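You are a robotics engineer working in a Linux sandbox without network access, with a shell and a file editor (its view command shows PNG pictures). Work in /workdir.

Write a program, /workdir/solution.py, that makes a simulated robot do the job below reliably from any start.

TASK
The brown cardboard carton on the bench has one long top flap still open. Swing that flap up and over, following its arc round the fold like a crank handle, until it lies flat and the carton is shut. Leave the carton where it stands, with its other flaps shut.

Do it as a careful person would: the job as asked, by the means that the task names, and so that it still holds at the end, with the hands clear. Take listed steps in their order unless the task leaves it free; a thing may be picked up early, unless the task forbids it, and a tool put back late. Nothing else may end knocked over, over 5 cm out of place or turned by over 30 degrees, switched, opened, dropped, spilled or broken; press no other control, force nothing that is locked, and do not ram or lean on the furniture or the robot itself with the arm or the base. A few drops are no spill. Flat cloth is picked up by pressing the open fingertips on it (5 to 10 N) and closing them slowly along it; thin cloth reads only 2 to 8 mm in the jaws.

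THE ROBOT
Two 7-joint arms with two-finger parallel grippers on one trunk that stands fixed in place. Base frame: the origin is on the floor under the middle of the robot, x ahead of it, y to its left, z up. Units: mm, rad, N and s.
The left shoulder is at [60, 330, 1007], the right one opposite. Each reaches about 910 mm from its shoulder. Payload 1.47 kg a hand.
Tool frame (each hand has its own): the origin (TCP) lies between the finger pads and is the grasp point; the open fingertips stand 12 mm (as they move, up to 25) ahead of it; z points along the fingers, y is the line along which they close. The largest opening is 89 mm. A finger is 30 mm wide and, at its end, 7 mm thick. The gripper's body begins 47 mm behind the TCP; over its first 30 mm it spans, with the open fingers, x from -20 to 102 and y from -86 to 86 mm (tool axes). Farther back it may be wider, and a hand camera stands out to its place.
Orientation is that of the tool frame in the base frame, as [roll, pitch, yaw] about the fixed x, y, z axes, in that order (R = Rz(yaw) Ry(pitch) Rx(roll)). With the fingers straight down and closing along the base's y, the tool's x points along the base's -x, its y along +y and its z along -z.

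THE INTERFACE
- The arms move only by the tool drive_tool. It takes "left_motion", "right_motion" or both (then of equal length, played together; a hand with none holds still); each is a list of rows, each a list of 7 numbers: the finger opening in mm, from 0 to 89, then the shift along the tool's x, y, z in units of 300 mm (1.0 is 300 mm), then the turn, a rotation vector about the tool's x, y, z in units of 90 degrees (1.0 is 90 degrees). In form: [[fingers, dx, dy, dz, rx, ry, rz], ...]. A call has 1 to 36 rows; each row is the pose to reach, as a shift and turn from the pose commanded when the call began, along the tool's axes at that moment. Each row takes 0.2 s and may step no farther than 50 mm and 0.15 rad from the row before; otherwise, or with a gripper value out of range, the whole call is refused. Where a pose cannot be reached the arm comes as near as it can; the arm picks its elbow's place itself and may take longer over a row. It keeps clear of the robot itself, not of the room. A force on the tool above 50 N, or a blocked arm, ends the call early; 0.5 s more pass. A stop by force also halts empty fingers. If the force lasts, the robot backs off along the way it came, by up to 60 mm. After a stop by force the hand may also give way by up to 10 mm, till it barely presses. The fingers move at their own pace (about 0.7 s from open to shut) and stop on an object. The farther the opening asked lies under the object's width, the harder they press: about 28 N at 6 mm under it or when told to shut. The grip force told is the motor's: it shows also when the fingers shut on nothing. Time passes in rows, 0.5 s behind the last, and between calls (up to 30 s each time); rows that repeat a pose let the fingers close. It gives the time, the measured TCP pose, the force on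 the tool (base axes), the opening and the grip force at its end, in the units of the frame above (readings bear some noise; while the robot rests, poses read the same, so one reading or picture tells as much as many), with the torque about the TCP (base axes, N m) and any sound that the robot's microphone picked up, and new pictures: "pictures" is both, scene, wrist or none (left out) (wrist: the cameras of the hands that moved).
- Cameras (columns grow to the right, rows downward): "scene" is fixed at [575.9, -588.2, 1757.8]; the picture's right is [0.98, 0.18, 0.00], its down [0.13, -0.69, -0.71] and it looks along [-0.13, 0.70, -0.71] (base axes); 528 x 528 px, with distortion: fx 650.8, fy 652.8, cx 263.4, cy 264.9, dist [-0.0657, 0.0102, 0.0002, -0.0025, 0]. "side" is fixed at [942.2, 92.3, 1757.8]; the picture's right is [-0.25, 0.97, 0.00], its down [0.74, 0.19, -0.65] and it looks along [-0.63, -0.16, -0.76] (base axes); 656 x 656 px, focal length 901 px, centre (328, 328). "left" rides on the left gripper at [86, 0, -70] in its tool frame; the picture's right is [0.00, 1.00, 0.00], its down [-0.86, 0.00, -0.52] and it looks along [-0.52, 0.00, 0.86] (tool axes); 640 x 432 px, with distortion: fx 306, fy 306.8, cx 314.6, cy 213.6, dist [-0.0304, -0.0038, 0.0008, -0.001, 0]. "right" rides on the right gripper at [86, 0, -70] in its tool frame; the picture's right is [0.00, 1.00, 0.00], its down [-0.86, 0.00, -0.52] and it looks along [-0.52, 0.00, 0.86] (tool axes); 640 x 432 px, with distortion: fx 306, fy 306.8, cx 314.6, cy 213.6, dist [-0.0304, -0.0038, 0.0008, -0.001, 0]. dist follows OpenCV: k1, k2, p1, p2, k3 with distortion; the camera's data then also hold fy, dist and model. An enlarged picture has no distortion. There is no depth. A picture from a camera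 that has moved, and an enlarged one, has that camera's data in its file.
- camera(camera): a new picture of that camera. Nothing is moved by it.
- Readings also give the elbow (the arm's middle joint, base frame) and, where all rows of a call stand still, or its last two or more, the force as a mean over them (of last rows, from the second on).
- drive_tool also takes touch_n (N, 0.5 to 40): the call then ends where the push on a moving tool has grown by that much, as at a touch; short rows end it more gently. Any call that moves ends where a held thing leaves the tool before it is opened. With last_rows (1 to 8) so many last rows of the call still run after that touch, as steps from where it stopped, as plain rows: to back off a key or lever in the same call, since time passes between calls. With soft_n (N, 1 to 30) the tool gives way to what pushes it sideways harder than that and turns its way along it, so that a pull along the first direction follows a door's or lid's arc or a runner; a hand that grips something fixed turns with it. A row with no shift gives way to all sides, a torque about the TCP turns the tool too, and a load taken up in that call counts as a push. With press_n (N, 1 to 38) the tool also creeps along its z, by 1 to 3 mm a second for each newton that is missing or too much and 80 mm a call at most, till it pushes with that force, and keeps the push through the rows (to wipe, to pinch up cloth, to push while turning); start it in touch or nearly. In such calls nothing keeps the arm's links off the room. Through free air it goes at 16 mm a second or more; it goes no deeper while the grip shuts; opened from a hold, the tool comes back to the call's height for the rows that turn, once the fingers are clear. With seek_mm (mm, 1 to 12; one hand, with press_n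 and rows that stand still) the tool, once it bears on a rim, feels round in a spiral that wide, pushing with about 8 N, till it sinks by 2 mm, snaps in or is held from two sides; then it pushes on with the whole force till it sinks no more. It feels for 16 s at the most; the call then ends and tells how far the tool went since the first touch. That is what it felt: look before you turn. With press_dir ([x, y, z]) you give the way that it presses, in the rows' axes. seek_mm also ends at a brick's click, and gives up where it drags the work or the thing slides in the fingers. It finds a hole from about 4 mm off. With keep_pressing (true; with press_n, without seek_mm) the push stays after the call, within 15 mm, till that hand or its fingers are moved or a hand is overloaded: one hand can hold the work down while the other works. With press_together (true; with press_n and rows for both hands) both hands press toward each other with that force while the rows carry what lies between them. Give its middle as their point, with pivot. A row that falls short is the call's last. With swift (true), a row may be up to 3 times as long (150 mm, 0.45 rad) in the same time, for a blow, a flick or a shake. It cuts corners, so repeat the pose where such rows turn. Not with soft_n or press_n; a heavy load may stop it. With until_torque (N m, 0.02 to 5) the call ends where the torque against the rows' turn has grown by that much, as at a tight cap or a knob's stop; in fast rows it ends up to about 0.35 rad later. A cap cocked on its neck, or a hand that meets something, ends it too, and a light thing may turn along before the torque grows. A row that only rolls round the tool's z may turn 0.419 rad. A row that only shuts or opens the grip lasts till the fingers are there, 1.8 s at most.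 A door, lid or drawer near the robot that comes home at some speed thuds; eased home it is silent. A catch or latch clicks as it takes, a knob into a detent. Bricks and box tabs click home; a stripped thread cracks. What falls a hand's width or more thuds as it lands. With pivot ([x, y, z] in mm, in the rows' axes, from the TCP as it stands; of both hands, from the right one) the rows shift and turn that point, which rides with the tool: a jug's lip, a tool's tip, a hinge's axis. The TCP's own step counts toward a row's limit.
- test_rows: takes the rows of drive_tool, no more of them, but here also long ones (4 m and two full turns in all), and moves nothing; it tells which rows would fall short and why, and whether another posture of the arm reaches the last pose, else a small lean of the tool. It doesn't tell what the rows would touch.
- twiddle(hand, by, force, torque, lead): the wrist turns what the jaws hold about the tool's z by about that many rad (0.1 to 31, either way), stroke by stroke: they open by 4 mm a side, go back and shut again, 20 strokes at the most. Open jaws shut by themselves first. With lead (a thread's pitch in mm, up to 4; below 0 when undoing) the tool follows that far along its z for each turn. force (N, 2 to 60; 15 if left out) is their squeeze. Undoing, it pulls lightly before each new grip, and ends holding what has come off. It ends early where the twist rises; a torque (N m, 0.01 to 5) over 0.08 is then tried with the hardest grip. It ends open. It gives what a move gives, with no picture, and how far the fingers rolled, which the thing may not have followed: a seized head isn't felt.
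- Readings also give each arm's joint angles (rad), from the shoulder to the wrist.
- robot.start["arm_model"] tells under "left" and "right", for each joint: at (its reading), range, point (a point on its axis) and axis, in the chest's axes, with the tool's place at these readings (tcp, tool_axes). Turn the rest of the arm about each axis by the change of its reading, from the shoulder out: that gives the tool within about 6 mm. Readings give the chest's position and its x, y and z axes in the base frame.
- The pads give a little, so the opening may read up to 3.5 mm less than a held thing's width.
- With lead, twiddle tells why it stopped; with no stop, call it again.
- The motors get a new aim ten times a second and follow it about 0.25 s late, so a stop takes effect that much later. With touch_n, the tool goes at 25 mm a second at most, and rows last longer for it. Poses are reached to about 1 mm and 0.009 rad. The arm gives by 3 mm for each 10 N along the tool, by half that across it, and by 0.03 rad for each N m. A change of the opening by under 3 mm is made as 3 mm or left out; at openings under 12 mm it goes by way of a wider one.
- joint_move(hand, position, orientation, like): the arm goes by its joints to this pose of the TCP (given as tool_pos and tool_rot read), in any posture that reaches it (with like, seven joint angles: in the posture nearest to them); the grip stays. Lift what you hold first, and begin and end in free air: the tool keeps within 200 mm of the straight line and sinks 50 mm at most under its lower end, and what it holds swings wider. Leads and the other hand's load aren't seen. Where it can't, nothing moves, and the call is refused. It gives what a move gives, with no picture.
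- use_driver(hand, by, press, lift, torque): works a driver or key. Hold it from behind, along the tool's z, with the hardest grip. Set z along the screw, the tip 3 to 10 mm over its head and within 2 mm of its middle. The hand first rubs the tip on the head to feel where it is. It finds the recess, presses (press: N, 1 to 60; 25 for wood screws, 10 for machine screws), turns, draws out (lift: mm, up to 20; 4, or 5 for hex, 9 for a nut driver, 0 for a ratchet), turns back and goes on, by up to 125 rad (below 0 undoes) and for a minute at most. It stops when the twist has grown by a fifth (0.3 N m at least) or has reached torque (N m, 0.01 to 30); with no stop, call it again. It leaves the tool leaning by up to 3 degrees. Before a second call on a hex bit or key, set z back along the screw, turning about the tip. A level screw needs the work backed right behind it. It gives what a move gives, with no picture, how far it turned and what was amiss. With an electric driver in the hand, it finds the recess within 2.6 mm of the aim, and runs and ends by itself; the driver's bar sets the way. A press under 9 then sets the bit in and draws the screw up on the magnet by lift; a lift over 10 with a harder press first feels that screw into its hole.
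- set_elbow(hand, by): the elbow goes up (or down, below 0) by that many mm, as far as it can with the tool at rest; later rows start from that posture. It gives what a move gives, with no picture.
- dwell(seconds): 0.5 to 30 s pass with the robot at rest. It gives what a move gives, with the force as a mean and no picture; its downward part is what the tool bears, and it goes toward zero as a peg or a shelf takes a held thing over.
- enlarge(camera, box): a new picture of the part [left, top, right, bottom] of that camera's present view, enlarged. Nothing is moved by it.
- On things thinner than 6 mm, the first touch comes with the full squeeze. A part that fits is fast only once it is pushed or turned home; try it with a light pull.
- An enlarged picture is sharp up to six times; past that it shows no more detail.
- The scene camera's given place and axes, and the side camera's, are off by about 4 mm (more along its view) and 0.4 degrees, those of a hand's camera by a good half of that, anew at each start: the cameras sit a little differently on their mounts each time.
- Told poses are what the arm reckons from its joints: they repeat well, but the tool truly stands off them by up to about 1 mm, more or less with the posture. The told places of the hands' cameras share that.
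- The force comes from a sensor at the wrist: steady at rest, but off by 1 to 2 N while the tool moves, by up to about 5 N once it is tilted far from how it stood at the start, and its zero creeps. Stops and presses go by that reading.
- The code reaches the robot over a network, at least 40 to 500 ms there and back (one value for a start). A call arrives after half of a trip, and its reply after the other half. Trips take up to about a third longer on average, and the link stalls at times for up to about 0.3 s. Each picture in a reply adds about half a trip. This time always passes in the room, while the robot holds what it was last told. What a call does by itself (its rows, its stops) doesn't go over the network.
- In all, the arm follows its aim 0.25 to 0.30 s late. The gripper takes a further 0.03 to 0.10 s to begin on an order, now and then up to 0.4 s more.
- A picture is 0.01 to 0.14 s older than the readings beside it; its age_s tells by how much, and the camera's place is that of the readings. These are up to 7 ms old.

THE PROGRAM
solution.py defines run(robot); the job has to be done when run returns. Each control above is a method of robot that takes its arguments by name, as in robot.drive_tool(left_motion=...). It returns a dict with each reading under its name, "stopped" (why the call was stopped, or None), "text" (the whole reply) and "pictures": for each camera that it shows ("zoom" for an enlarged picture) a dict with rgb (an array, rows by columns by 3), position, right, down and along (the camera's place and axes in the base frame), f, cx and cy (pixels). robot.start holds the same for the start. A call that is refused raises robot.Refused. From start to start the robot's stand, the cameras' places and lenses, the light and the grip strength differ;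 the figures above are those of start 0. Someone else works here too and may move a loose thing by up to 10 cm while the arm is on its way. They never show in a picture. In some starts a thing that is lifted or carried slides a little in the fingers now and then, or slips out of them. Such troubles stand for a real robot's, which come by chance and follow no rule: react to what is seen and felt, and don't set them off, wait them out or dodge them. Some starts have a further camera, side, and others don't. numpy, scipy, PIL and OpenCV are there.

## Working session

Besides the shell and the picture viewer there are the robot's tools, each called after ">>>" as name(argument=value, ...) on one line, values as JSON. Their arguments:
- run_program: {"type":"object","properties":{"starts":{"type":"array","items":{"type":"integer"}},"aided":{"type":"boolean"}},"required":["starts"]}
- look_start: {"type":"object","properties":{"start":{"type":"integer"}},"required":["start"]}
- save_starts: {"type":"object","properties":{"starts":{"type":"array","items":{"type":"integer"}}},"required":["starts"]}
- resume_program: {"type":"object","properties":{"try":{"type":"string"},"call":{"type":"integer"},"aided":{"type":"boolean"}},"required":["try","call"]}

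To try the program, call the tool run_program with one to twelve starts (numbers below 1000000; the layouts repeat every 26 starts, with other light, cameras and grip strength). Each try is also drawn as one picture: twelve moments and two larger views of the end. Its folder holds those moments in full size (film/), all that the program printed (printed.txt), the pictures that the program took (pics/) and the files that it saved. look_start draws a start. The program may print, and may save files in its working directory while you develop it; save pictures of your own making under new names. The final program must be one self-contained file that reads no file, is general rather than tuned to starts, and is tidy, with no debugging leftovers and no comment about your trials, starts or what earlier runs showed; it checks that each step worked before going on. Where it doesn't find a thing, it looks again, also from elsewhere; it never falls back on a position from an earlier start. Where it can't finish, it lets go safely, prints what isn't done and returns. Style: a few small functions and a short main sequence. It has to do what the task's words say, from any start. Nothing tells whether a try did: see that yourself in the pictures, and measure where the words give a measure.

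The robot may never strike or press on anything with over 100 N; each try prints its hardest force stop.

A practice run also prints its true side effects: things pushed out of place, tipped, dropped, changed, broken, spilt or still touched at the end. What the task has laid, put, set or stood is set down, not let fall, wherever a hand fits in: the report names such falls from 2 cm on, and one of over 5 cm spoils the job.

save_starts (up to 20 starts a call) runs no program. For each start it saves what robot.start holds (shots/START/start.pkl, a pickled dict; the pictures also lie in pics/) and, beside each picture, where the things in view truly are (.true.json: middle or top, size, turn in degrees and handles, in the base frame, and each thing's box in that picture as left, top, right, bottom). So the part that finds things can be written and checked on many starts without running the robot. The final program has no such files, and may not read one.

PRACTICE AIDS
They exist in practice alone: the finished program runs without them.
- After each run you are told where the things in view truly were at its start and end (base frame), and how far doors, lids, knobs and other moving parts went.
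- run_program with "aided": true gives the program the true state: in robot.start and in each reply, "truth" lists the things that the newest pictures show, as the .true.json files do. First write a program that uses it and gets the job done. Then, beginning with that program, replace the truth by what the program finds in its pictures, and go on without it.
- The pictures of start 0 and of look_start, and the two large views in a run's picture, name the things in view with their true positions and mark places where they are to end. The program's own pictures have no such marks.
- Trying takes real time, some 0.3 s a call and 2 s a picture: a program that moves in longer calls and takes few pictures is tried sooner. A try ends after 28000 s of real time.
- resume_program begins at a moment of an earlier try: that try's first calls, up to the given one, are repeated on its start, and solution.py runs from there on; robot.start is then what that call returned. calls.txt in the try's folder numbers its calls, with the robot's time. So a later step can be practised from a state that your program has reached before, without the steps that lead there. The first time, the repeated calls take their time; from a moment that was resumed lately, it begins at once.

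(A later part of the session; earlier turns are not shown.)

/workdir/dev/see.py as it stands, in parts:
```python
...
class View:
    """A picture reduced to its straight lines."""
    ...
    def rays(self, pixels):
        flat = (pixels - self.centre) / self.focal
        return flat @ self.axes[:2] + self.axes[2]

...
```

>>> run_program(starts=[6,11,16,13], aided=true)

```text
start 6: the program ran to its end; ended at 90 s after 56 calls; force stops 0; side effects: none; picture: runs/005_start6/film.png
truly, at the start (base frame, mm): empty carton front flap middle [535.0, 2.0, 1071.0], turned to 55.3 degrees (shut -90.0, open 60.0); empty carton right flap middle [588.0, -218.0, 1027.0], turned to -90.0 degrees (shut -90.0, open 60.0)
truly, at the end (base frame, mm): empty carton front flap middle [623.0, -86.0, 1032.0], turned to -90.0 degrees (shut -90.0, open 60.0); empty carton right flap middle [588.0, -218.0, 1028.0], turned to -90.0 degrees (shut -90.0, open 60.0); empty carton left flap middle [756.0, -51.0, 1028.0], turned to -90.0 degrees (shut -90.0, open 60.0)
truly, parts that move: empty carton front flap turns from -90 (shut) to 60 (open) degrees: 55.3 at the start, -90 to 55.3 on the way, -90 at the end; empty carton right flap turns from -90 (shut) to 60 (open) degrees: -90 at the start, -90 to -90 on the way, -90 at the end; empty carton left flap turns from -90 (shut) to 60 (open) degrees: -90 at the start, -90 to -90 on the way, -90 at the end; empty carton back flap turns from -90 (shut) to 60 (open) degrees: -90 at the start, -90 to -90 on the way, -90 at the end; left bench drawer slides from 0 (shut) to 380 (open) mm: 0 at the start, 0 to 0 on the way, 0 at the end
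, -80.8, 1111.1] [ 619.   -80.7 1110.8] [0.1, -0.2, 0.1] [0.34, 0.244, 0.305, 1.691, 0.122, 0.445, -0.272] None
49.0 left None [633.2, -95.4, 1077.6] [ 633.5  -95.3 1077.2] [0.0, -0.1, 0.3] [0.38, 0.353, 0.279, 1.602, 0.061, 0.483, -0.225] None
50.6 left None [586.5, -48.1, 1151.9] [ 586.6  -48.  1152.2] [0.0, 0.0, -0.4] [0.304, 0.093, 0.305, 1.721, 0.178, 0.623, -0.298] None
53.4 left None [435.7, 104.4, 1269.2] [ 435.9  103.7 1269.5] [0.2, -0.4, 0.2] [0.326, -0.714, 0.08, 2.276, 0.641, 0.653, -0.696] None
SNAP ajar168 (-80.8, [575.0, -38.0, 1032.0])
57.9 left None [630.7, -92.8, 1090.5] [ 630.   -91.8 1088.4] [0.1, -0.5, 0.4] [0.375, 0.323, 0.283, 1.62, 0.073, 0.471, -0.237] None
59.9 left None [634.0, -97.7, 1068.3] [ 635.2  -97.  1069.9] [-0.3, -0.3, -0.1] [0.393, 0.372, 0.271, 1.59, 0.049, 0.494, -0.211] None
61.6 left None [588.2, -50.8, 1144.5] [ 588.4  -51.3 1144.3] [0.0, -0.1, 0.2] [0.318, 0.113, 0.295, 1.709, 0.159, 0.632, -0.281] None
64.6 left None [435.8, 103.8, 1269.3] [ 435.9  103.7 1269.5] [0.0, 0.0, 0.0] [0.363, -0.712, 0.058, 2.279, 0.609, 0.639, -0.674] None
SNAP ajar173 (-86.4, [575.0, -38.0, 1032.0])
69.0 left None [632.8, -94.3, 1082.9] [ 632.3  -94.1 1081.5] [-0.1, -0.6, 0.3] [0.422, 0.339, 0.232, 1.607, 0.082, 0.48, -0.234] None
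70.8 left None [635.4, -97.9, 1063.8] [ 636.   -97.8 1065.4] [0.5, -0.3, -0.1] [0.424, 0.375, 0.232, 1.593, 0.08, 0.485, -0.241] None
72.6 left None [590.2, -51.2, 1141.2] [ 589.9  -51.5 1139.8] [0.3, -0.2, 0.4] [0.354, 0.119, 0.255, 1.71, 0.171, 0.623, -0.3] None
75.4 left None [436.6, 103.0, 1269.4] [ 435.9  103.7 1269.5] [0.3, -0.4, -0.2] [0.36, -0.705, 0.059, 2.272, 0.611, 0.648, -0.67] None
SNAP ajar176 (-89.5, [575.0, -38.0, 1032.0])
79.8 left None [637.6, -98.5, 1074.7] [ 636.9  -98.7 1073.3] [0.0, 0.4, 0.2] [0.415, 0.38, 0.243, 1.553, 0.054, 0.527, -0.222] None
84.8 left stopped in row 22 (left hand): the force on the tool changed by as much as was asked; the commanded pose now lies on the row's line, as far along as the tool got [636.5, -98.4, 1062.6] [ 636.9  -98.7 1048. ] [0.4, -0.4, 0.7] [0.424, 0.382, 0.236, 1.585, 0.044, 0.492, -0.206] None
height error [-0.35483416  0.27510849  3.29123484]
86.3 left None [591.1, -53.0, 1139.3] [ 590.6  -53.  1139. ] [0.2, -0.1, 0.1] [0.356, 0.127, 0.26, 1.7, 0.138, 0.628, -0.265] None
89.2 left None [437.1, 104.9, 1270.2] [ 435.9  103.7 1269.5] [0.5, -0.1, -0.5] [0.387, -0.703, 0.035, 2.271, 0.583, 0.642, -0.661] None
SNAP shut (-90.0, [575.0, -38.0, 1032.0])

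start 11: the program crashed; ended at 13 s after 14 calls; force stops 0; side effects: none; picture: runs/005_start11/film.png
truly, at the start (base frame, mm): empty carton front flap middle [571.0, 37.0, 1071.0], turned to 55.3 degrees (shut -90.0, open 60.0); empty carton right flap middle [623.0, -183.0, 1027.0], turned to -90.0 degrees (shut -90.0, open 60.0)
truly, at the end (base frame, mm): empty carton front flap middle [571.0, 37.0, 1071.0], turned to 55.3 degrees (shut -90.0, open 60.0); empty carton right flap middle [623.0, -183.0, 1027.0], turned to -90.0 degrees (shut -90.0, open 60.0)
truly, parts that move: empty carton front flap turns from -90 (shut) to 60 (open) degrees: 55.3 at the start, 55.3 to 55.3 on the way, 55.3 at the end; empty carton right flap turns from -90 (shut) to 60 (open) degrees: -90 at the start, -90 to -90 on the way, -90 at the end
Carton(x=np.float64(614.657510501696), y=np.float64(-0.7304583033081934), z=np.float64(1033.7798622238413), yaw=np.float64(-0.7922943636978691), angle=np.float64(0.585735807611331), length=np.float64(373.5235606269682), width=np.float64(275.6405823373065))
3.5 right None [354.7, -259.4, 1266.7] [ 354.7 -260.  1267.4] [0.1, 0.4, -0.2] [1.091, -0.443, -0.506, 1.485, -0.234, 2.037, -2.621] None
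6.5 left None [358.6, 369.6, 1269.8] [ 474.2  141.7 1273.8] [0.1, 0.0, -0.2] [-2.299, -0.721, 0.759, 1.367, 1.011, 2.695, 3.056] None
SNAP look (55.3, [610.0, -2.0, 1032.0])
Carton(x=np.float64(613.3314451992666), y=np.float64(-1.5984044432229438), z=np.float64(1032.6324687590063), yaw=np.float64(-0.7911586677159104), angle=np.float64(0.5954271032617272), length=np.float64(370.52834337907893), width=np.float64(274.5711041365822))
9.9 left None [358.2, 369.7, 1270.0] [ 463.9  149.6 1116.1] [0.0, 0.1, 0.0] [-2.297, -0.719, 0.761, 1.367, 1.009, 2.693, 3.056] None
SNAP pre (55.3, [610.0, -2.0, 1032.0])
11.9 left None [358.2, 369.7, 1270.0] [ 524.5   88.3 1065.2] [-0.1, 0.1, 0.1] [-2.297, -0.719, 0.761, 1.367, 1.009, 2.693, 3.056] None
12.7 left None [359.0, 369.1, 1270.0] [ 439.5  235.2 1185.1] [-0.1, 0.0, 0.1] [-2.297, -0.721, 0.761, 1.367, 1.014, 2.693, 3.06] None
Traceback (most recent call last):
  File "solution.py", line 223, in run
    arm.follow(straight(arm.pose, on_flap(c, c.angle), 5) + arc(c, c.angle, np.radians(100)), touch_n=15)
    ~~~~~~~~~~^^^^^^^^^^^^^^^^^^^^^^^^^^^^^^^^^^^^^^^^^^^^^^^^^^^^^^^^^^^^^^^^^^^^^^^^^^^^^^^^^^^^^^^^^^^
  File "solution.py", line 189, in follow
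    self.reading = r = self.robot.drive_tool(**self.rows(poses[i:i + 36]), **guard)
                       ~~~~~~~~~~~~~~~~~~~~~^^^^^^^^^^^^^^^^^^^^^^^^^^^^^^^^^^^^^^^
Refused: row 1 steps farther than a row can; nothing moved

start 16: the program ran to its end; ended at 95 s after 56 calls; force stops 0; side effects: none; picture: runs/005_start16/film.png
truly, at the start (base frame, mm): empty carton front flap middle [535.0, 73.0, 1071.0], turned to 55.3 degrees (shut -90.0, open 60.0); empty carton right flap middle [588.0, -148.0, 1027.0], turned to -90.0 degrees (shut -90.0, open 60.0)
truly, at the end (base frame, mm): empty carton front flap middle [623.0, -15.0, 1032.0], turned to -90.0 degrees (shut -90.0, open 60.0); empty carton right flap middle [588.0, -148.0, 1028.0], turned to -90.0 degrees (shut -90.0, open 60.0); empty carton left flap middle [756.0, 20.0, 1028.0], turned to -90.0 degrees (shut -90.0, open 60.0)
truly, parts that move: empty carton front flap turns from -90 (shut) to 60 (open) degrees: 55.3 at the start, -90 to 55.3 on the way, -90 at the end; empty carton right flap turns from -90 (shut) to 60 (open) degrees: -90 at the start, -90 to -90 on the way, -90 at the end; empty carton left flap turns from -90 (shut) to 60 (open) degrees: -90 at the start, -90 to -90 on the way, -90 at the end; empty carton back flap turns from -90 (shut) to 60 (open) degrees: -90 at the start, -90 to -90 on the way, -90 at the end; left bench drawer slides from 0 (shut) to 380 (open) mm: 0 at the start, 0 to 0 on the way, 0 at the end
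1114.3] [ 614.4  -10.4 1112.9] [-0.2, 0.4, -0.3] [0.393, 0.096, 0.138, 1.847, 0.387, 0.456, -0.541] None
51.7 left None [629.1, -24.6, 1079.1] [ 629.1  -24.9 1079.4] [0.0, 0.3, 0.2] [0.412, 0.199, 0.129, 1.784, 0.316, 0.471, -0.48] None
53.2 left None [581.6, 22.4, 1153.4] [ 582.    22.4 1153.8] [0.2, 0.2, -0.4] [0.372, -0.047, 0.112, 1.866, 0.34, 0.646, -0.492] None
55.9 left None [429.7, 171.2, 1272.5] [ 429.5  172.1 1271.7] [-0.1, 0.3, 0.0] [0.375, -0.808, -0.098, 2.309, 0.548, 0.744, -0.733] None
SNAP ajar168 (-78.1, [575.0, 33.0, 1032.0])
60.7 left None [624.9, -21.9, 1092.2] [ 625.6  -21.4 1090.6] [0.2, -0.1, 0.0] [0.452, 0.168, 0.086, 1.794, 0.344, 0.476, -0.504] None
62.8 left None [631.1, -26.1, 1071.3] [ 630.8  -26.5 1072.1] [-0.1, 0.5, -0.1] [0.456, 0.213, 0.084, 1.782, 0.328, 0.466, -0.49] None
64.6 left None [584.1, 19.7, 1146.2] [ 584.3   20.4 1146.4] [0.2, 0.1, -0.1] [0.424, -0.03, 0.065, 1.857, 0.321, 0.648, -0.48] None
67.6 left None [428.6, 172.8, 1272.4] [ 429.5  172.1 1271.7] [-0.2, 0.2, -0.1] [0.417, -0.817, -0.126, 2.318, 0.511, 0.731, -0.712] None
SNAP ajar173 (-83.4, [575.0, 33.0, 1032.0])
72.4 left None [629.3, -24.4, 1083.8] [ 627.9  -23.7 1083.7] [-0.4, 0.3, 0.0] [0.497, 0.194, 0.037, 1.777, 0.349, 0.482, -0.501] None
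74.3 left None [631.5, -27.2, 1066.8] [ 631.6  -27.3 1067.6] [0.2, 0.4, -0.2] [0.503, 0.222, 0.037, 1.778, 0.339, 0.464, -0.494] None
76.1 left None [584.6, 18.9, 1142.5] [ 584.8   18.7 1142.4] [-0.2, 0.6, -0.1] [0.473, -0.024, 0.019, 1.862, 0.309, 0.637, -0.469] None
79.1 left None [429.4, 171.9, 1271.8] [ 429.5  172.1 1271.7] [-0.3, 0.2, -0.3] [0.454, -0.819, -0.145, 2.32, 0.476, 0.717, -0.686] None
SNAP ajar176 (-86.7, [575.0, 33.0, 1032.0])
84.0 left None [632.1, -28.8, 1074.7] [ 632.5  -28.2 1075.5] [0.2, 0.2, -0.4] [0.536, 0.225, -0.002, 1.742, 0.326, 0.515, -0.475] None
89.5 left stopped in row 24 (left hand): the force on the tool changed by as much as was asked; the commanded pose now lies on the row's line, as far along as the tool got [631.9, -28.0, 1061.3] [ 632.5  -28.2 1049.5] [0.1, -0.1, 1.0] [0.531, 0.232, 0.007, 1.77, 0.342, 0.48, -0.494] thud
height error [-0.60239044  0.18024745 -0.17498108]
91.3 left None [586.4, 17.5, 1137.9] [ 586.2   17.2 1137.9] [0.2, 0.3, -0.1] [0.503, -0.012, -0.01, 1.854, 0.311, 0.644, -0.473] None
94.2 left None [429.8, 171.5, 1271.9] [ 429.5  172.1 1271.7] [-0.1, 0.1, -0.5] [0.475, -0.817, -0.157, 2.314, 0.45, 0.717, -0.674] None
SNAP shut (-90.0, [575.0, 33.0, 1032.0])

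start 13: the program crashed; ended at 17 s after 14 calls; force stops 0; side effects: none; picture: runs/005_start13/film.png
truly, at the start (base frame, mm): empty carton front flap middle [535.0, 73.0, 1071.0], turned to 55.3 degrees (shut -90.0, open 60.0); empty carton right flap middle [588.0, -148.0, 1027.0], turned to -90.0 degrees (shut -90.0, open 60.0); empty carton back flap middle [721.0, -113.0, 1032.0], turned to -90.0 degrees (shut -90.0, open 60.0)
truly, at the end (base frame, mm): empty carton front flap middle [535.0, 73.0, 1071.0], turned to 55.3 degrees (shut -90.0, open 60.0); empty carton right flap middle [588.0, -148.0, 1027.0], turned to -90.0 degrees (shut -90.0, open 60.0)
truly, parts that move: empty carton front flap turns from -90 (shut) to 60 (open) degrees: 55.3 at the start, 55.3 to 55.3 on the way, 55.3 at the end; empty carton right flap turns from -90 (shut) to 60 (open) degrees: -90 at the start, -90 to -90 on the way, -90 at the end; empty carton back flap turns from -90 (shut) to 60 (open) degrees: -90 at the start, -90 to -90 on the way, -90 at the end
Carton(x=np.float64(573.256146232896), y=np.float64(30.42120404689707), z=np.float64(1031.2328465644887), yaw=np.float64(-0.7779213222632562), angle=np.float64(0.6122469162506311), length=np.float64(374.43968577147893), width=np.float64(276.1458356018972))
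3.7 right None [355.2, -259.9, 1266.8] [ 355.6 -260.  1267.3] [0.3, -0.1, -0.3] [1.004, -0.424, -0.464, 1.485, -0.206, 2.028, -2.662] None
7.2 left None [339.1, 378.9, 1268.9] [ 430.8  170.8 1271.2] [-0.3, -0.5, 0.3] [-2.272, -0.7, 0.73, 1.419, 0.951, 2.693, 3.065] None
SNAP look (55.3, [575.0, 33.0, 1032.0])
Carton(x=np.float64(574.4609996301434), y=np.float64(30.914624028021745), z=np.float64(1031.4059359981482), yaw=np.float64(-0.7829110799809703), angle=np.float64(0.6240907188835081), length=np.float64(374.7146630821275), width=np.float64(276.577610261947))
12.1 left None [338.8, 378.9, 1269.0] [ 424.4  180.2 1118.3] [-0.4, -0.7, 0.2] [-2.271, -0.698, 0.73, 1.419, 0.951, 2.693, 3.067] None
SNAP pre (55.3, [575.0, 33.0, 1032.0])
15.7 left None [338.8, 378.9, 1269.0] [ 485.3  119.6 1067.2] [-0.2, -0.6, 0.2] [-2.271, -0.698, 0.73, 1.419, 0.951, 2.693, 3.067] None
16.7 left None [338.8, 378.9, 1269.0] [ 416.2  245.9 1179.5] [-0.1, -0.8, 0.6] [-2.271, -0.698, 0.73, 1.419, 0.951, 2.693, 3.067] None
Traceback (most recent call last):
  File "solution.py", line 223, in run
    arm.follow(straight(arm.pose, on_flap(c, c.angle), 5) + arc(c, c.angle, np.radians(100)), touch_n=15)
    ~~~~~~~~~~^^^^^^^^^^^^^^^^^^^^^^^^^^^^^^^^^^^^^^^^^^^^^^^^^^^^^^^^^^^^^^^^^^^^^^^^^^^^^^^^^^^^^^^^^^^
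  File "solution.py", line 189, in follow
    self.reading = r = self.robot.drive_tool(**self.rows(poses[i:i + 36]), **guard)
                       ~~~~~~~~~~~~~~~~~~~~~^^^^^^^^^^^^^^^^^^^^^^^^^^^^^^^^^^^^^^^
Refused: row 1 steps farther than a row can; nothing moved
```

```bash
cd /workdir; python3 - <<'E'
import pickle
for s in range(26):
    d=pickle.load(open(f'shots/{s}/start.pkl','rb'))
    print(s,d['left_tool_pos'],d['left_joint angles'],d['left_elbow'],'|',d['right_joint angles'],d['right_elbow'])
E
cut -c1-260 runs/005_start6/printed.txt | head -20; cut -c1-260 runs/005_start16/printed.txt | head -20; ls runs/005_start6
```

```text
0 [295.2, 124.6, 1305.5] [0.686, -0.218, 0.023, 1.227, 0.005, 2.133, -2.431] [49.9, 337.0, 1303.8] | [0.754, -0.323, -0.023, 1.466, -0.009, 1.998, -2.414] [28.9, -360.1, 1301.9]
1 [281.6, 152.4, 1319.1] [0.639, -0.262, 0.023, 1.211, 0.009, 2.192, -2.477] [38.9, 343.9, 1304.2] | [0.675, -0.141, 0.079, 1.194, 0.014, 2.089, -2.382] [65.1, -320.0, 1304.1]
2 [285.9, 145.2, 1289.6] [0.852, -0.33, -0.105, 1.386, -0.04, 2.086, -2.407] [34.0, 367.9, 1301.1] | [0.888, -0.26, -0.131, 1.236, -0.042, 2.162, -2.405] [49.9, -353.9, 1304.0]
3 [300.6, 110.9, 1302.5] [0.627, -0.187, 0.086, 1.21, 0.017, 2.119, -2.423] [55.0, 328.0, 1305.1] | [0.745, -0.255, -0.023, 1.292, -0.007, 2.107, -2.423] [44.0, -346.9, 1303.9]
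4 [282.1, 152.3, 1314.2] [0.801, -0.279, -0.08, 1.246, -0.028, 2.175, -2.435] [42.1, 355.0, 1303.0] | [0.702, -0.272, 0.03, 1.422, 0.009, 1.991, -2.407] [37.1, -347.1, 1303.1]
5 [303.4, 102.0, 1266.5] [0.808, -0.257, -0.04, 1.408, -0.01, 1.991, -2.377] [45.1, 348.0, 1304.1] | [0.819, -0.337, -0.068, 1.477, -0.028, 2.0, -2.4] [30.2, -367.0, 1301.0]
6 [310.1, 81.9, 1267.5] [0.675, -0.197, 0.082, 1.349, 0.017, 1.988, -2.377] [52.9, 330.0, 1305.0] | [0.838, -0.326, -0.101, 1.354, -0.033, 2.112, -2.417] [33.9, -365.9, 1300.8]
7 [298.7, 115.8, 1296.5] [0.763, -0.22, -0.023, 1.264, -0.007, 2.098, -2.405] [52.1, 340.0, 1303.8] | [0.714, -0.278, 0.017, 1.428, 0.007, 1.991, -2.407] [36.9, -349.0, 1303.0]
8 [298.0, 119.1, 1266.6] [0.784, -0.307, -0.038, 1.456, -0.014, 1.995, -2.403] [33.9, 358.9, 1302.1] | [1.225, -0.396, -0.483, 1.464, -0.201, 2.026, -2.45] [59.0, -404.0, 1295.1]
9 [303.3, 103.0, 1267.1] [0.703, -0.26, 0.035, 1.412, 0.009, 1.99, -2.402] [39.9, 345.1, 1303.9] | [1.302, -0.419, -0.522, 1.464, -0.229, 2.035, -2.424] [64.9, -412.0, 1293.0]
10 [301.1, 110.6, 1304.8] [0.641, -0.175, 0.075, 1.187, 0.016, 2.131, -2.419] [57.9, 326.0, 1304.9] | [0.679, -0.262, 0.051, 1.412, 0.016, 1.988, -2.405] [39.1, -344.0, 1303.9]
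11 [280.5, 524.4, 1267.4] [-0.831, -0.38, 0.068, 1.511, 0.026, 2.009, 2.384] [22.0, 282.9, 1298.1] | [1.152, -0.29, -0.457, 1.396, -0.14, 2.002, -2.487] [65.1, -374.0, 1300.8]
12 [293.4, 127.8, 1267.1] [0.836, -0.335, -0.08, 1.477, -0.03, 2.0, -2.395] [32.1, 368.1, 1301.2] | [0.932, -0.333, -0.166, 1.293, -0.065, 2.175, -2.403] [39.1, -373.0, 1301.1]
13 [268.6, 536.7, 1267.3] [-0.695, -0.379, -0.054, 1.511, -0.021, 2.009, 2.386] [12.1, 294.0, 1299.2] | [1.065, -0.265, -0.4, 1.388, -0.112, 1.997, -2.51] [62.9, -366.1, 1302.0]
14 [298.7, 115.3, 1267.2] [0.759, -0.297, -0.019, 1.443, -0.007, 1.995, -2.403] [35.0, 355.0, 1303.0] | [0.661, -0.175, 0.07, 1.206, 0.014, 2.108, -2.405] [57.9, -327.0, 1305.0]
15 [291.5, 510.8, 1267.3] [-0.853, -0.384, 0.117, 1.511, 0.049, 2.011, 2.419] [24.0, 280.2, 1298.2] | [1.229, -0.408, -0.482, 1.471, -0.208, 2.03, -2.454] [58.1, -408.0, 1294.1]
16 [293.3, 130.4, 1266.4] [0.846, -0.344, -0.089, 1.484, -0.035, 2.0, -2.388] [31.1, 370.0, 1301.1] | [0.717, -0.23, 0.037, 1.384, 0.009, 1.988, -2.384] [47.0, -339.1, 1304.0]
17 [291.9, 132.2, 1311.6] [0.805, -0.225, -0.07, 1.21, -0.017, 2.155, -2.414] [53.0, 343.0, 1303.9] | [0.819, -0.316, -0.065, 1.461, -0.023, 1.997, -2.393] [33.9, -362.9, 1302.0]
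18 [294.1, 126.8, 1286.7] [0.684, -0.278, 0.019, 1.354, 0.007, 2.068, -2.433] [35.9, 347.8, 1303.0] | [0.607, -0.187, 0.117, 1.262, 0.024, 2.068, -2.407] [54.0, -327.0, 1305.0]
19 [299.9, 112.4, 1267.1] [0.688, -0.288, 0.033, 1.436, 0.01, 1.993, -2.417] [34.0, 349.2, 1303.0] | [0.817, -0.339, -0.07, 1.482, -0.026, 2.002, -2.4] [29.9, -367.9, 1301.0]
20 [301.3, 107.8, 1289.3] [0.66, -0.218, 0.063, 1.292, 0.014, 2.068, -2.416] [48.0, 335.0, 1304.0] | [0.705, -0.276, 0.028, 1.426, 0.007, 1.993, -2.407] [37.0, -348.0, 1303.0]
21 [280.0, 524.8, 1267.5] [-0.838, -0.379, 0.07, 1.51, 0.03, 2.009, 2.382] [23.0, 283.0, 1299.0] | [1.377, -0.417, -0.564, 1.45, -0.244, 2.037, -2.4] [72.0, -412.2, 1293.2]
22 [300.0, 113.4, 1267.4] [0.724, -0.29, 0.007, 1.438, 0.002, 1.993, -2.409] [34.9, 352.0, 1303.0] | [1.326, -0.365, -0.55, 1.426, -0.209, 2.021, -2.428] [71.0, -398.0, 1297.2]
23 [301.4, 107.2, 1267.0] [0.707, -0.272, 0.026, 1.422, 0.009, 1.993, -2.405] [38.0, 347.0, 1303.0] | [1.377, -0.379, -0.579, 1.428, -0.227, 2.026, -2.41] [74.9, -401.9, 1295.0]
24 [292.3, 130.1, 1267.3] [0.777, -0.342, -0.044, 1.482, -0.014, 2.0, -2.414] [26.8, 366.0, 1301.0] | [1.377, -0.414, -0.565, 1.449, -0.243, 2.037, -2.402] [72.9, -411.1, 1293.0]
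25 [304.8, 98.7, 1267.2] [0.77, -0.246, -0.009, 1.4, -0.002, 1.99, -2.382] [46.2, 345.2, 1303.9] | [0.716, -0.274, 0.019, 1.426, 0.005, 1.993, -2.407] [36.9, -347.9, 1302.9]
Carton(x=np.float64(575.2906935465237), y=np.float64(-39.14589783756588), z=np.float64(1028.205798241753), yaw=np.float64(-0.7910752865714192), angle=np.float64(0.6211467016987374), length=np.float64(374.6998247661865), width=np.float64(276.57010161315173))
3.9 right None [283.2, -259.9, 1296.6] [ 282.9 -260.  1297.1] [0.1, 0.2, 0.0] [0.801, -0.501, -0.241, 1.463, -0.131, 2.164, -2.628] None
10.1 left None [434.6, 102.9, 1268.4] [ 434.7  103.1 1268.2] [0.3, 0.0, -0.3] [0.159, -0.728, 0.185, 2.265, 0.785, 0.717, -0.794] None
SNAP look (55.3, [575.0, -38.0, 1032.0])
Carton(x=np.float64(576.8059829999146), y=np.float64(-38.21121408439094), z=np.float64(1029.5479288250865), yaw=np.float64(-0.7888421277822227), angle=np.float64(0.61161755818181), length=np.float64(375.9700349943386), width=np.float64(278.7420718834445))
19.1 left None [426.9, 111.8, 1114.7] [ 427.4  112.2 1115. ] [0.1, -0.1, 0.0] [0.354, -0.757, 0.155, 2.669, 1.087, 0.377, -1.127] None
SNAP pre (55.3, [575.0, -38.0, 1032.0])
24.7 left None [487.6, 50.9, 1063.8] [ 488.    51.2 1063.9] [-0.2, 0.0, 0.1] [0.574, -0.326, 0.093, 2.431, 1.587, 0.126, -1.625] None
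31.9 left None [570.2, -31.0, 1144.4] [ 569.7  -31.  1144.3] [-0.1, 0.2, 0.2] [0.225, -0.037, 0.375, 1.972, 0.443, 0.363, -0.525] None
SNAP mid (-11.5, [575.0, -38.0, 1032.0])
37.7 left None [624.1, -86.8, 1101.6] [ 624.4  -86.1 1101.4] [0.2, 0.2, 0.2] [0.323, 0.283, 0.333, 1.663, 0.087, 0.449, -0.244] None
39.2 left None [575.2, -36.9, 1173.2] [ 575.   -37.1 1173.2] [0.0, -0.6, 0.1] [0.243, 0.017, 0.351, 1.775, 0.236, 0.602, -0.342] None
41.6 left None [436.4, 103.4, 1269.2] [ 435.9  103.7 1269.5] [0.0, 0.1, 0.0] [0.314, -0.709, 0.087, 2.271, 0.649, 0.66, -0.7] None
SNAP ajar150 (-63.3, [575.0, -38.0, 1032.0])
46.0 left None [619.0, -80.8, 1111.1] [ 619.   -80.7 1110.8] [0.1, -0.2, 0.1] [0.34, 0.244, 0.305, 1.691, 0.122, 0.445, -0.272] None
49.0 left None [633.2, -95.4, 1077.6] [ 633.5  -95.3 1077.2] [0.0, -0.1, 0.3] [0.38, 0.353, 0.279, 1.602, 0.061, 0.483, -0.225] None
50.6 left None [586.5, -48.1, 1151.9] [ 586.6  -48.  1152.2] [0.0, 0.0, -0.4] [0.304, 0.093, 0.305, 1.721, 0.178, 0.623, -0.298] None
53.4 left None [435.7, 104.4, 1269.2] [ 435.9  103.7 1269.5] [0.2, -0.4, 0.2] [0.326, -0.714, 0.08, 2.276, 0.641, 0.653, -0.696] None
SNAP ajar168 (-80.8, [575.0, -38.0, 1032.0])
57.9 left None [630.7, -92.8, 1090.5] [ 630.   -91.8 1088.4] [0.1, -0.5, 0.4] [0.375, 0.323, 0.283, 1.62, 0.073, 0.471, -0.237] None
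Carton(x=np.float64(574.5841802984352), y=np.float64(33.779465918771656), z=np.float64(1033.5072500942151), yaw=np.float64(-0.779169245248974), angle=np.float64(0.6127427514566056), length=np.float64(372.10813707874564), width=np.float64(274.5911674782604))
4.6 right None [306.5, -260.2, 1266.6] [ 306.6 -260.  1267. ] [0.0, 0.1, -0.1] [0.644, -0.506, -0.194, 1.593, -0.105, 2.044, -2.714] None
10.9 left None [432.1, 175.2, 1273.1] [ 432.3  174.3 1273.5] [0.1, 0.8, -0.4] [0.213, -0.792, -0.019, 2.29, 0.698, 0.813, -0.852] None
SNAP look (55.3, [575.0, 33.0, 1032.0])
Carton(x=np.float64(571.8401579287339), y=np.float64(31.668232897513732), z=np.float64(1031.7141447470774), yaw=np.float64(-0.7786457363682836), angle=np.float64(0.6145483005283378), length=np.float64(367.0090693101312), width=np.float64(274.4217539123763))
20.4 left None [420.8, 179.9, 1117.8] [ 421.   180.5 1117.5] [-0.1, 0.4, -0.1] [0.325, -0.899, -0.047, 2.737, 0.901, 0.51, -1.129] None
SNAP pre (55.3, [575.0, 33.0, 1032.0])
26.4 left None [482.3, 120.9, 1065.8] [ 482.2  120.1 1066.4] [-0.5, 0.6, 0.0] [0.663, -0.499, -0.148, 2.583, 1.307, 0.176, -1.485] None
33.7 left None [564.2, 37.6, 1146.4] [ 564.6   38.8 1146.5] [-0.2, 0.5, -0.3] [0.342, -0.173, 0.148, 2.094, 0.613, 0.417, -0.744] None
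SNAP mid (-10.0, [575.0, 33.0, 1032.0])
39.8 left None [619.6, -15.8, 1103.2] [ 619.9  -15.8 1103.6] [-0.2, 0.4, 0.0] [0.356, 0.131, 0.18, 1.826, 0.356, 0.464, -0.511] None
41.5 left None [570.9, 33.8, 1176.1] [ 570.4   33.3 1175.1] [-0.2, 0.0, -0.3] [0.314, -0.115, 0.15, 1.897, 0.394, 0.651, -0.532] None
44.0 left None [429.6, 171.4, 1271.9] [ 429.5  172.1 1271.7] [-0.2, 0.3, -0.1] [0.33, -0.801, -0.073, 2.3, 0.585, 0.771, -0.766] None
SNAP ajar150 (-60.3, [575.0, 33.0, 1032.0])
48.6 left None [614.7, -11.6, 1114.3] [ 614.4  -10.4 1112.9] [-0.2, 0.4, -0.3] [0.393, 0.096, 0.138, 1.847, 0.387, 0.456, -0.541] None
51.7 left None [629.1, -24.6, 1079.1] [ 629.1  -24.9 1079.4] [0.0, 0.3, 0.2] [0.412, 0.199, 0.129, 1.784, 0.316, 0.471, -0.48] None
53.2 left None [581.6, 22.4, 1153.4] [ 582.    22.4 1153.8] [0.2, 0.2, -0.4] [0.372, -0.047, 0.112, 1.866, 0.34, 0.646, -0.492] None
55.9 left None [429.7, 171.2, 1272.5] [ 429.5  172.1 1271.7] [-0.1, 0.3, 0.0] [0.375, -0.808, -0.098, 2.309, 0.548, 0.744, -0.733] None
SNAP ajar168 (-78.1, [575.0, 33.0, 1032.0])
60.7 left None [624.9, -21.9, 1092.2] [ 625.6  -21.4 1090.6] [0.2, -0.1, 0.0] [0.452, 0.168, 0.086, 1.794, 0.344, 0.476, -0.504] None
calls.txt
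film
film.png
log.pkl
pics
printed.txt
solution.py
```

View /workdir/runs/005_start13/film.png

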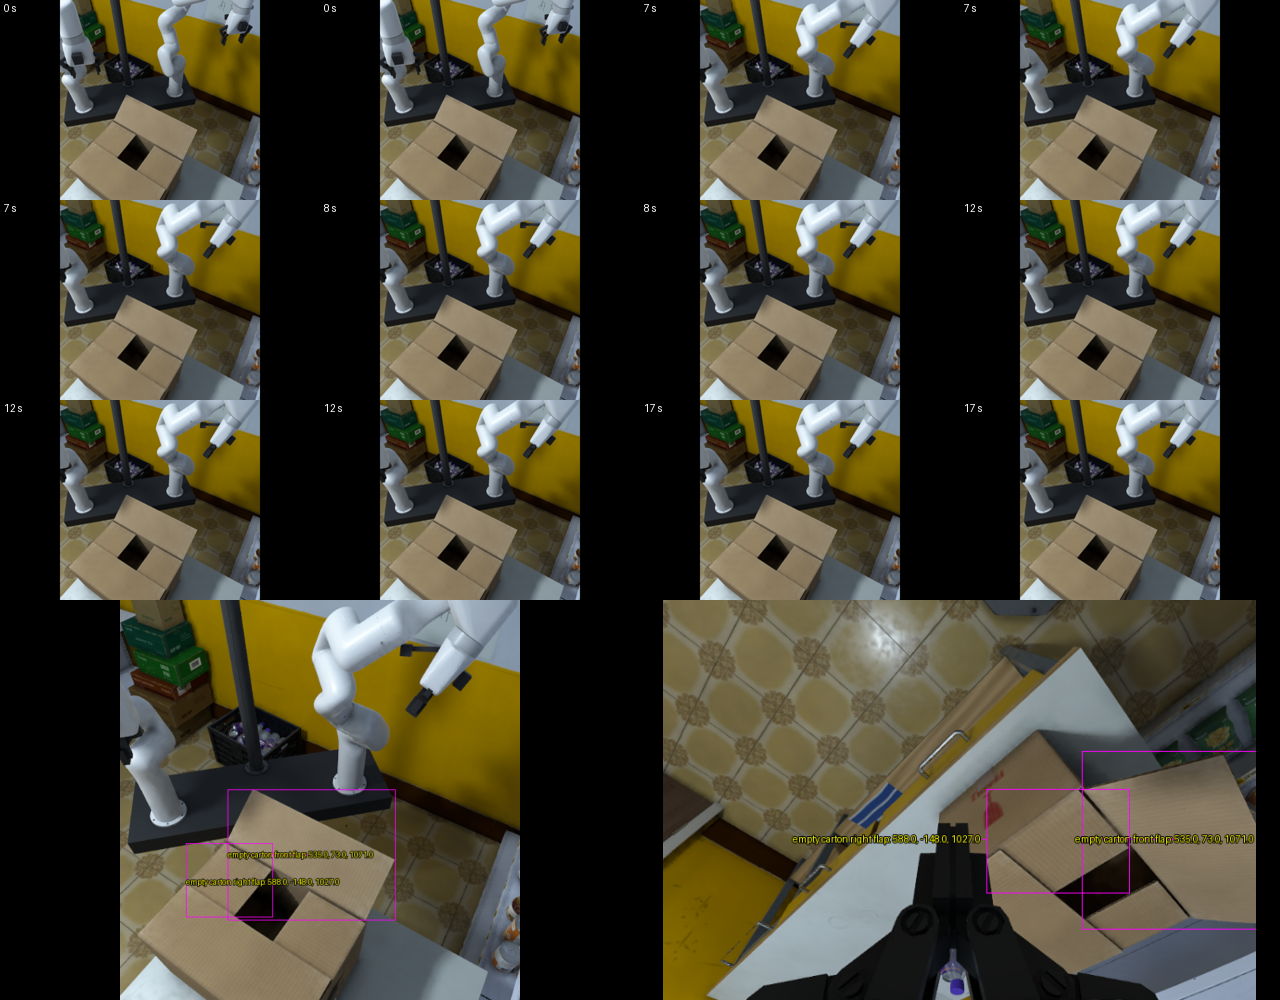

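```bash
cd /workdir; python3 - <<'E'
import cv2,numpy as np
ims=[cv2.imread(f'shots/{s}/pics/000_{c}.png') for s,c in ((13,'left'),(1,'left'),(10,'scene'),(13,'scene'))]
ims=[np.pad(i,((0,528-i.shape[0]),(0,640-i.shape[1]),(0,0))) for i in ims]
cv2.imwrite('pics/m2.png',np.vstack([np.hstack(ims[:2]),np.hstack(ims[2:])]))
E
```

```text
(no output)
```

View /workdir/pics/m2.png

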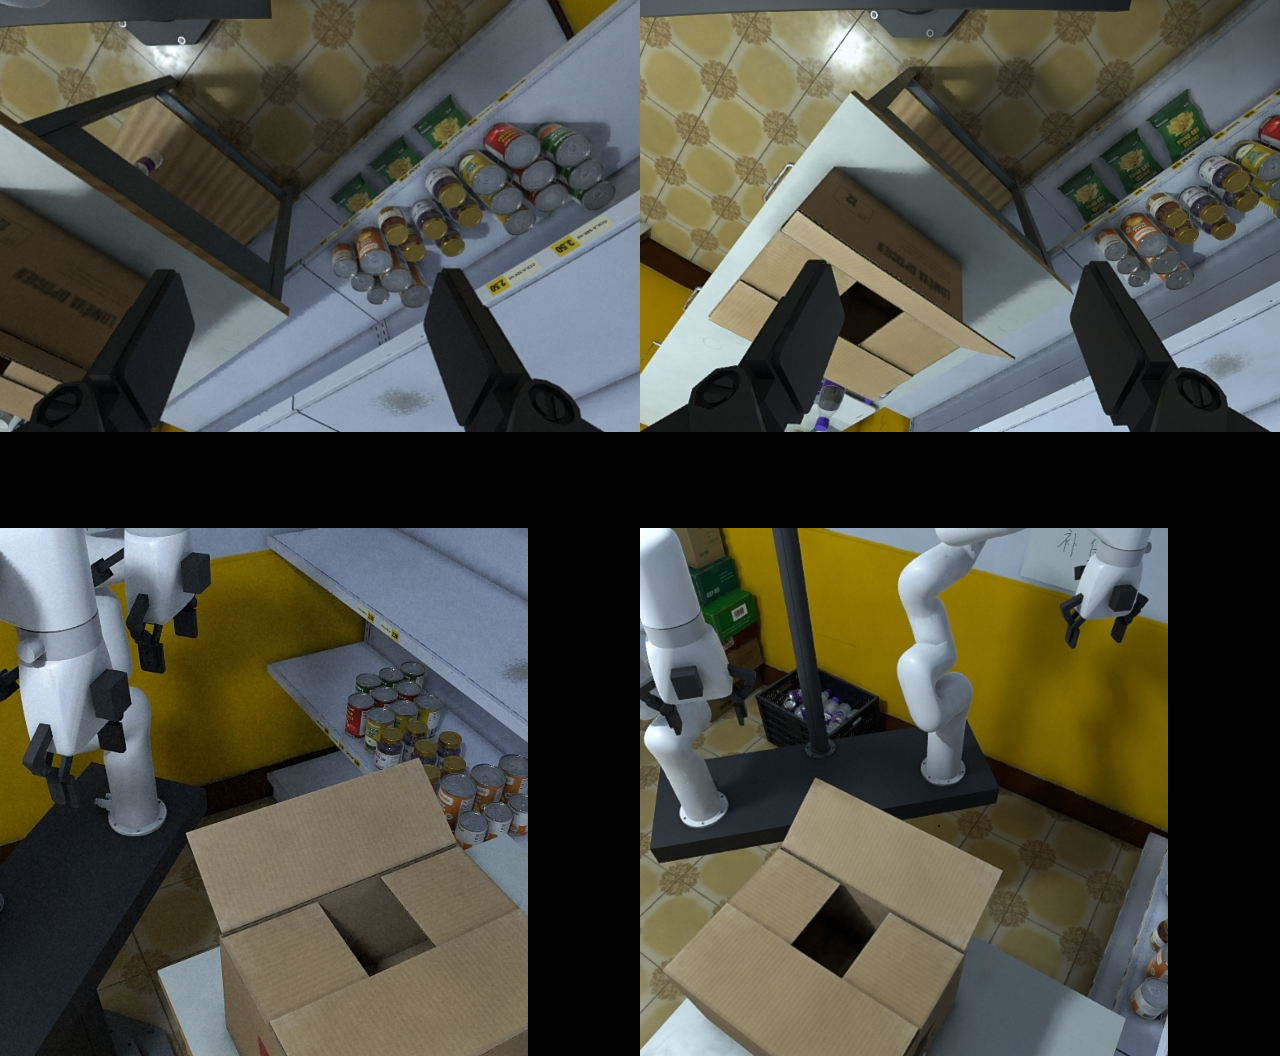

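```bash
cd /workdir; python3 - <<'E'
import sys,pickle,numpy as np
sys.path.insert(0,'dev')
from see import *
def V(s,c): return View(pickle.load(open(f'shots/{s}/start.pkl','rb'))['pictures'][c])
def tri(obs):
    A=np.zeros((3,3));b=np.zeros(3)
    for v,p in obs:
        d=v.rays(np.array(p,float));d/=np.linalg.norm(d);M=np.eye(3)-np.outer(d,d);A+=M;b+=M@v.origin
    return np.linalg.solve(A,b).round()
print('stain',tri([(V(13,'left'),(403,400)),(V(1,'left'),(588,364)),(V(10,'scene'),(520,142))]))
print('label',tri([(V(13,'left'),(498,286)),(V(10,'scene'),(394,105))]))
E
```

```text
stain [ 764.  696. 1032.]
label [ 493.  793. 1023.]
```

```bash
cd /workdir; python3 - <<'E'
import pickle,cv2,numpy as np
rows=[]
for s in (6,16):
    log=pickle.load(open(f'runs/005_start{s}/log.pkl','rb'))
    ims=[]
    for tag,P,t in log[3:]:
        im=cv2.resize(P['left']['rgb'][40:260,160:480,::-1],None,fx=1.25,fy=1.25,interpolation=cv2.INTER_CUBIC)
        cv2.putText(im,f"{tag} {t[0]['now']}",(5,20),0,0.6,(0,255,0),1); ims.append(im)
    rows.append(np.hstack(ims))
    ims=[]
    for tag,P,t in log[:3]:
        ims.append(cv2.resize(P['left']['rgb'][:,:,::-1],(400,275),interpolation=cv2.INTER_AREA))
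    ims.append(cv2.resize(log[2][1]['right']['rgb'][:,:,::-1],(400,275),interpolation=cv2.INTER_AREA))
    ims.append(cv2.resize(log[2][1]['scene']['rgb'][:,:,::-1],(400,275),interpolation=cv2.INTER_AREA))
    rows.append(np.hstack(ims))
cv2.imwrite('pics/m3.png',np.vstack(rows))
E
```

```text
(no output)
```

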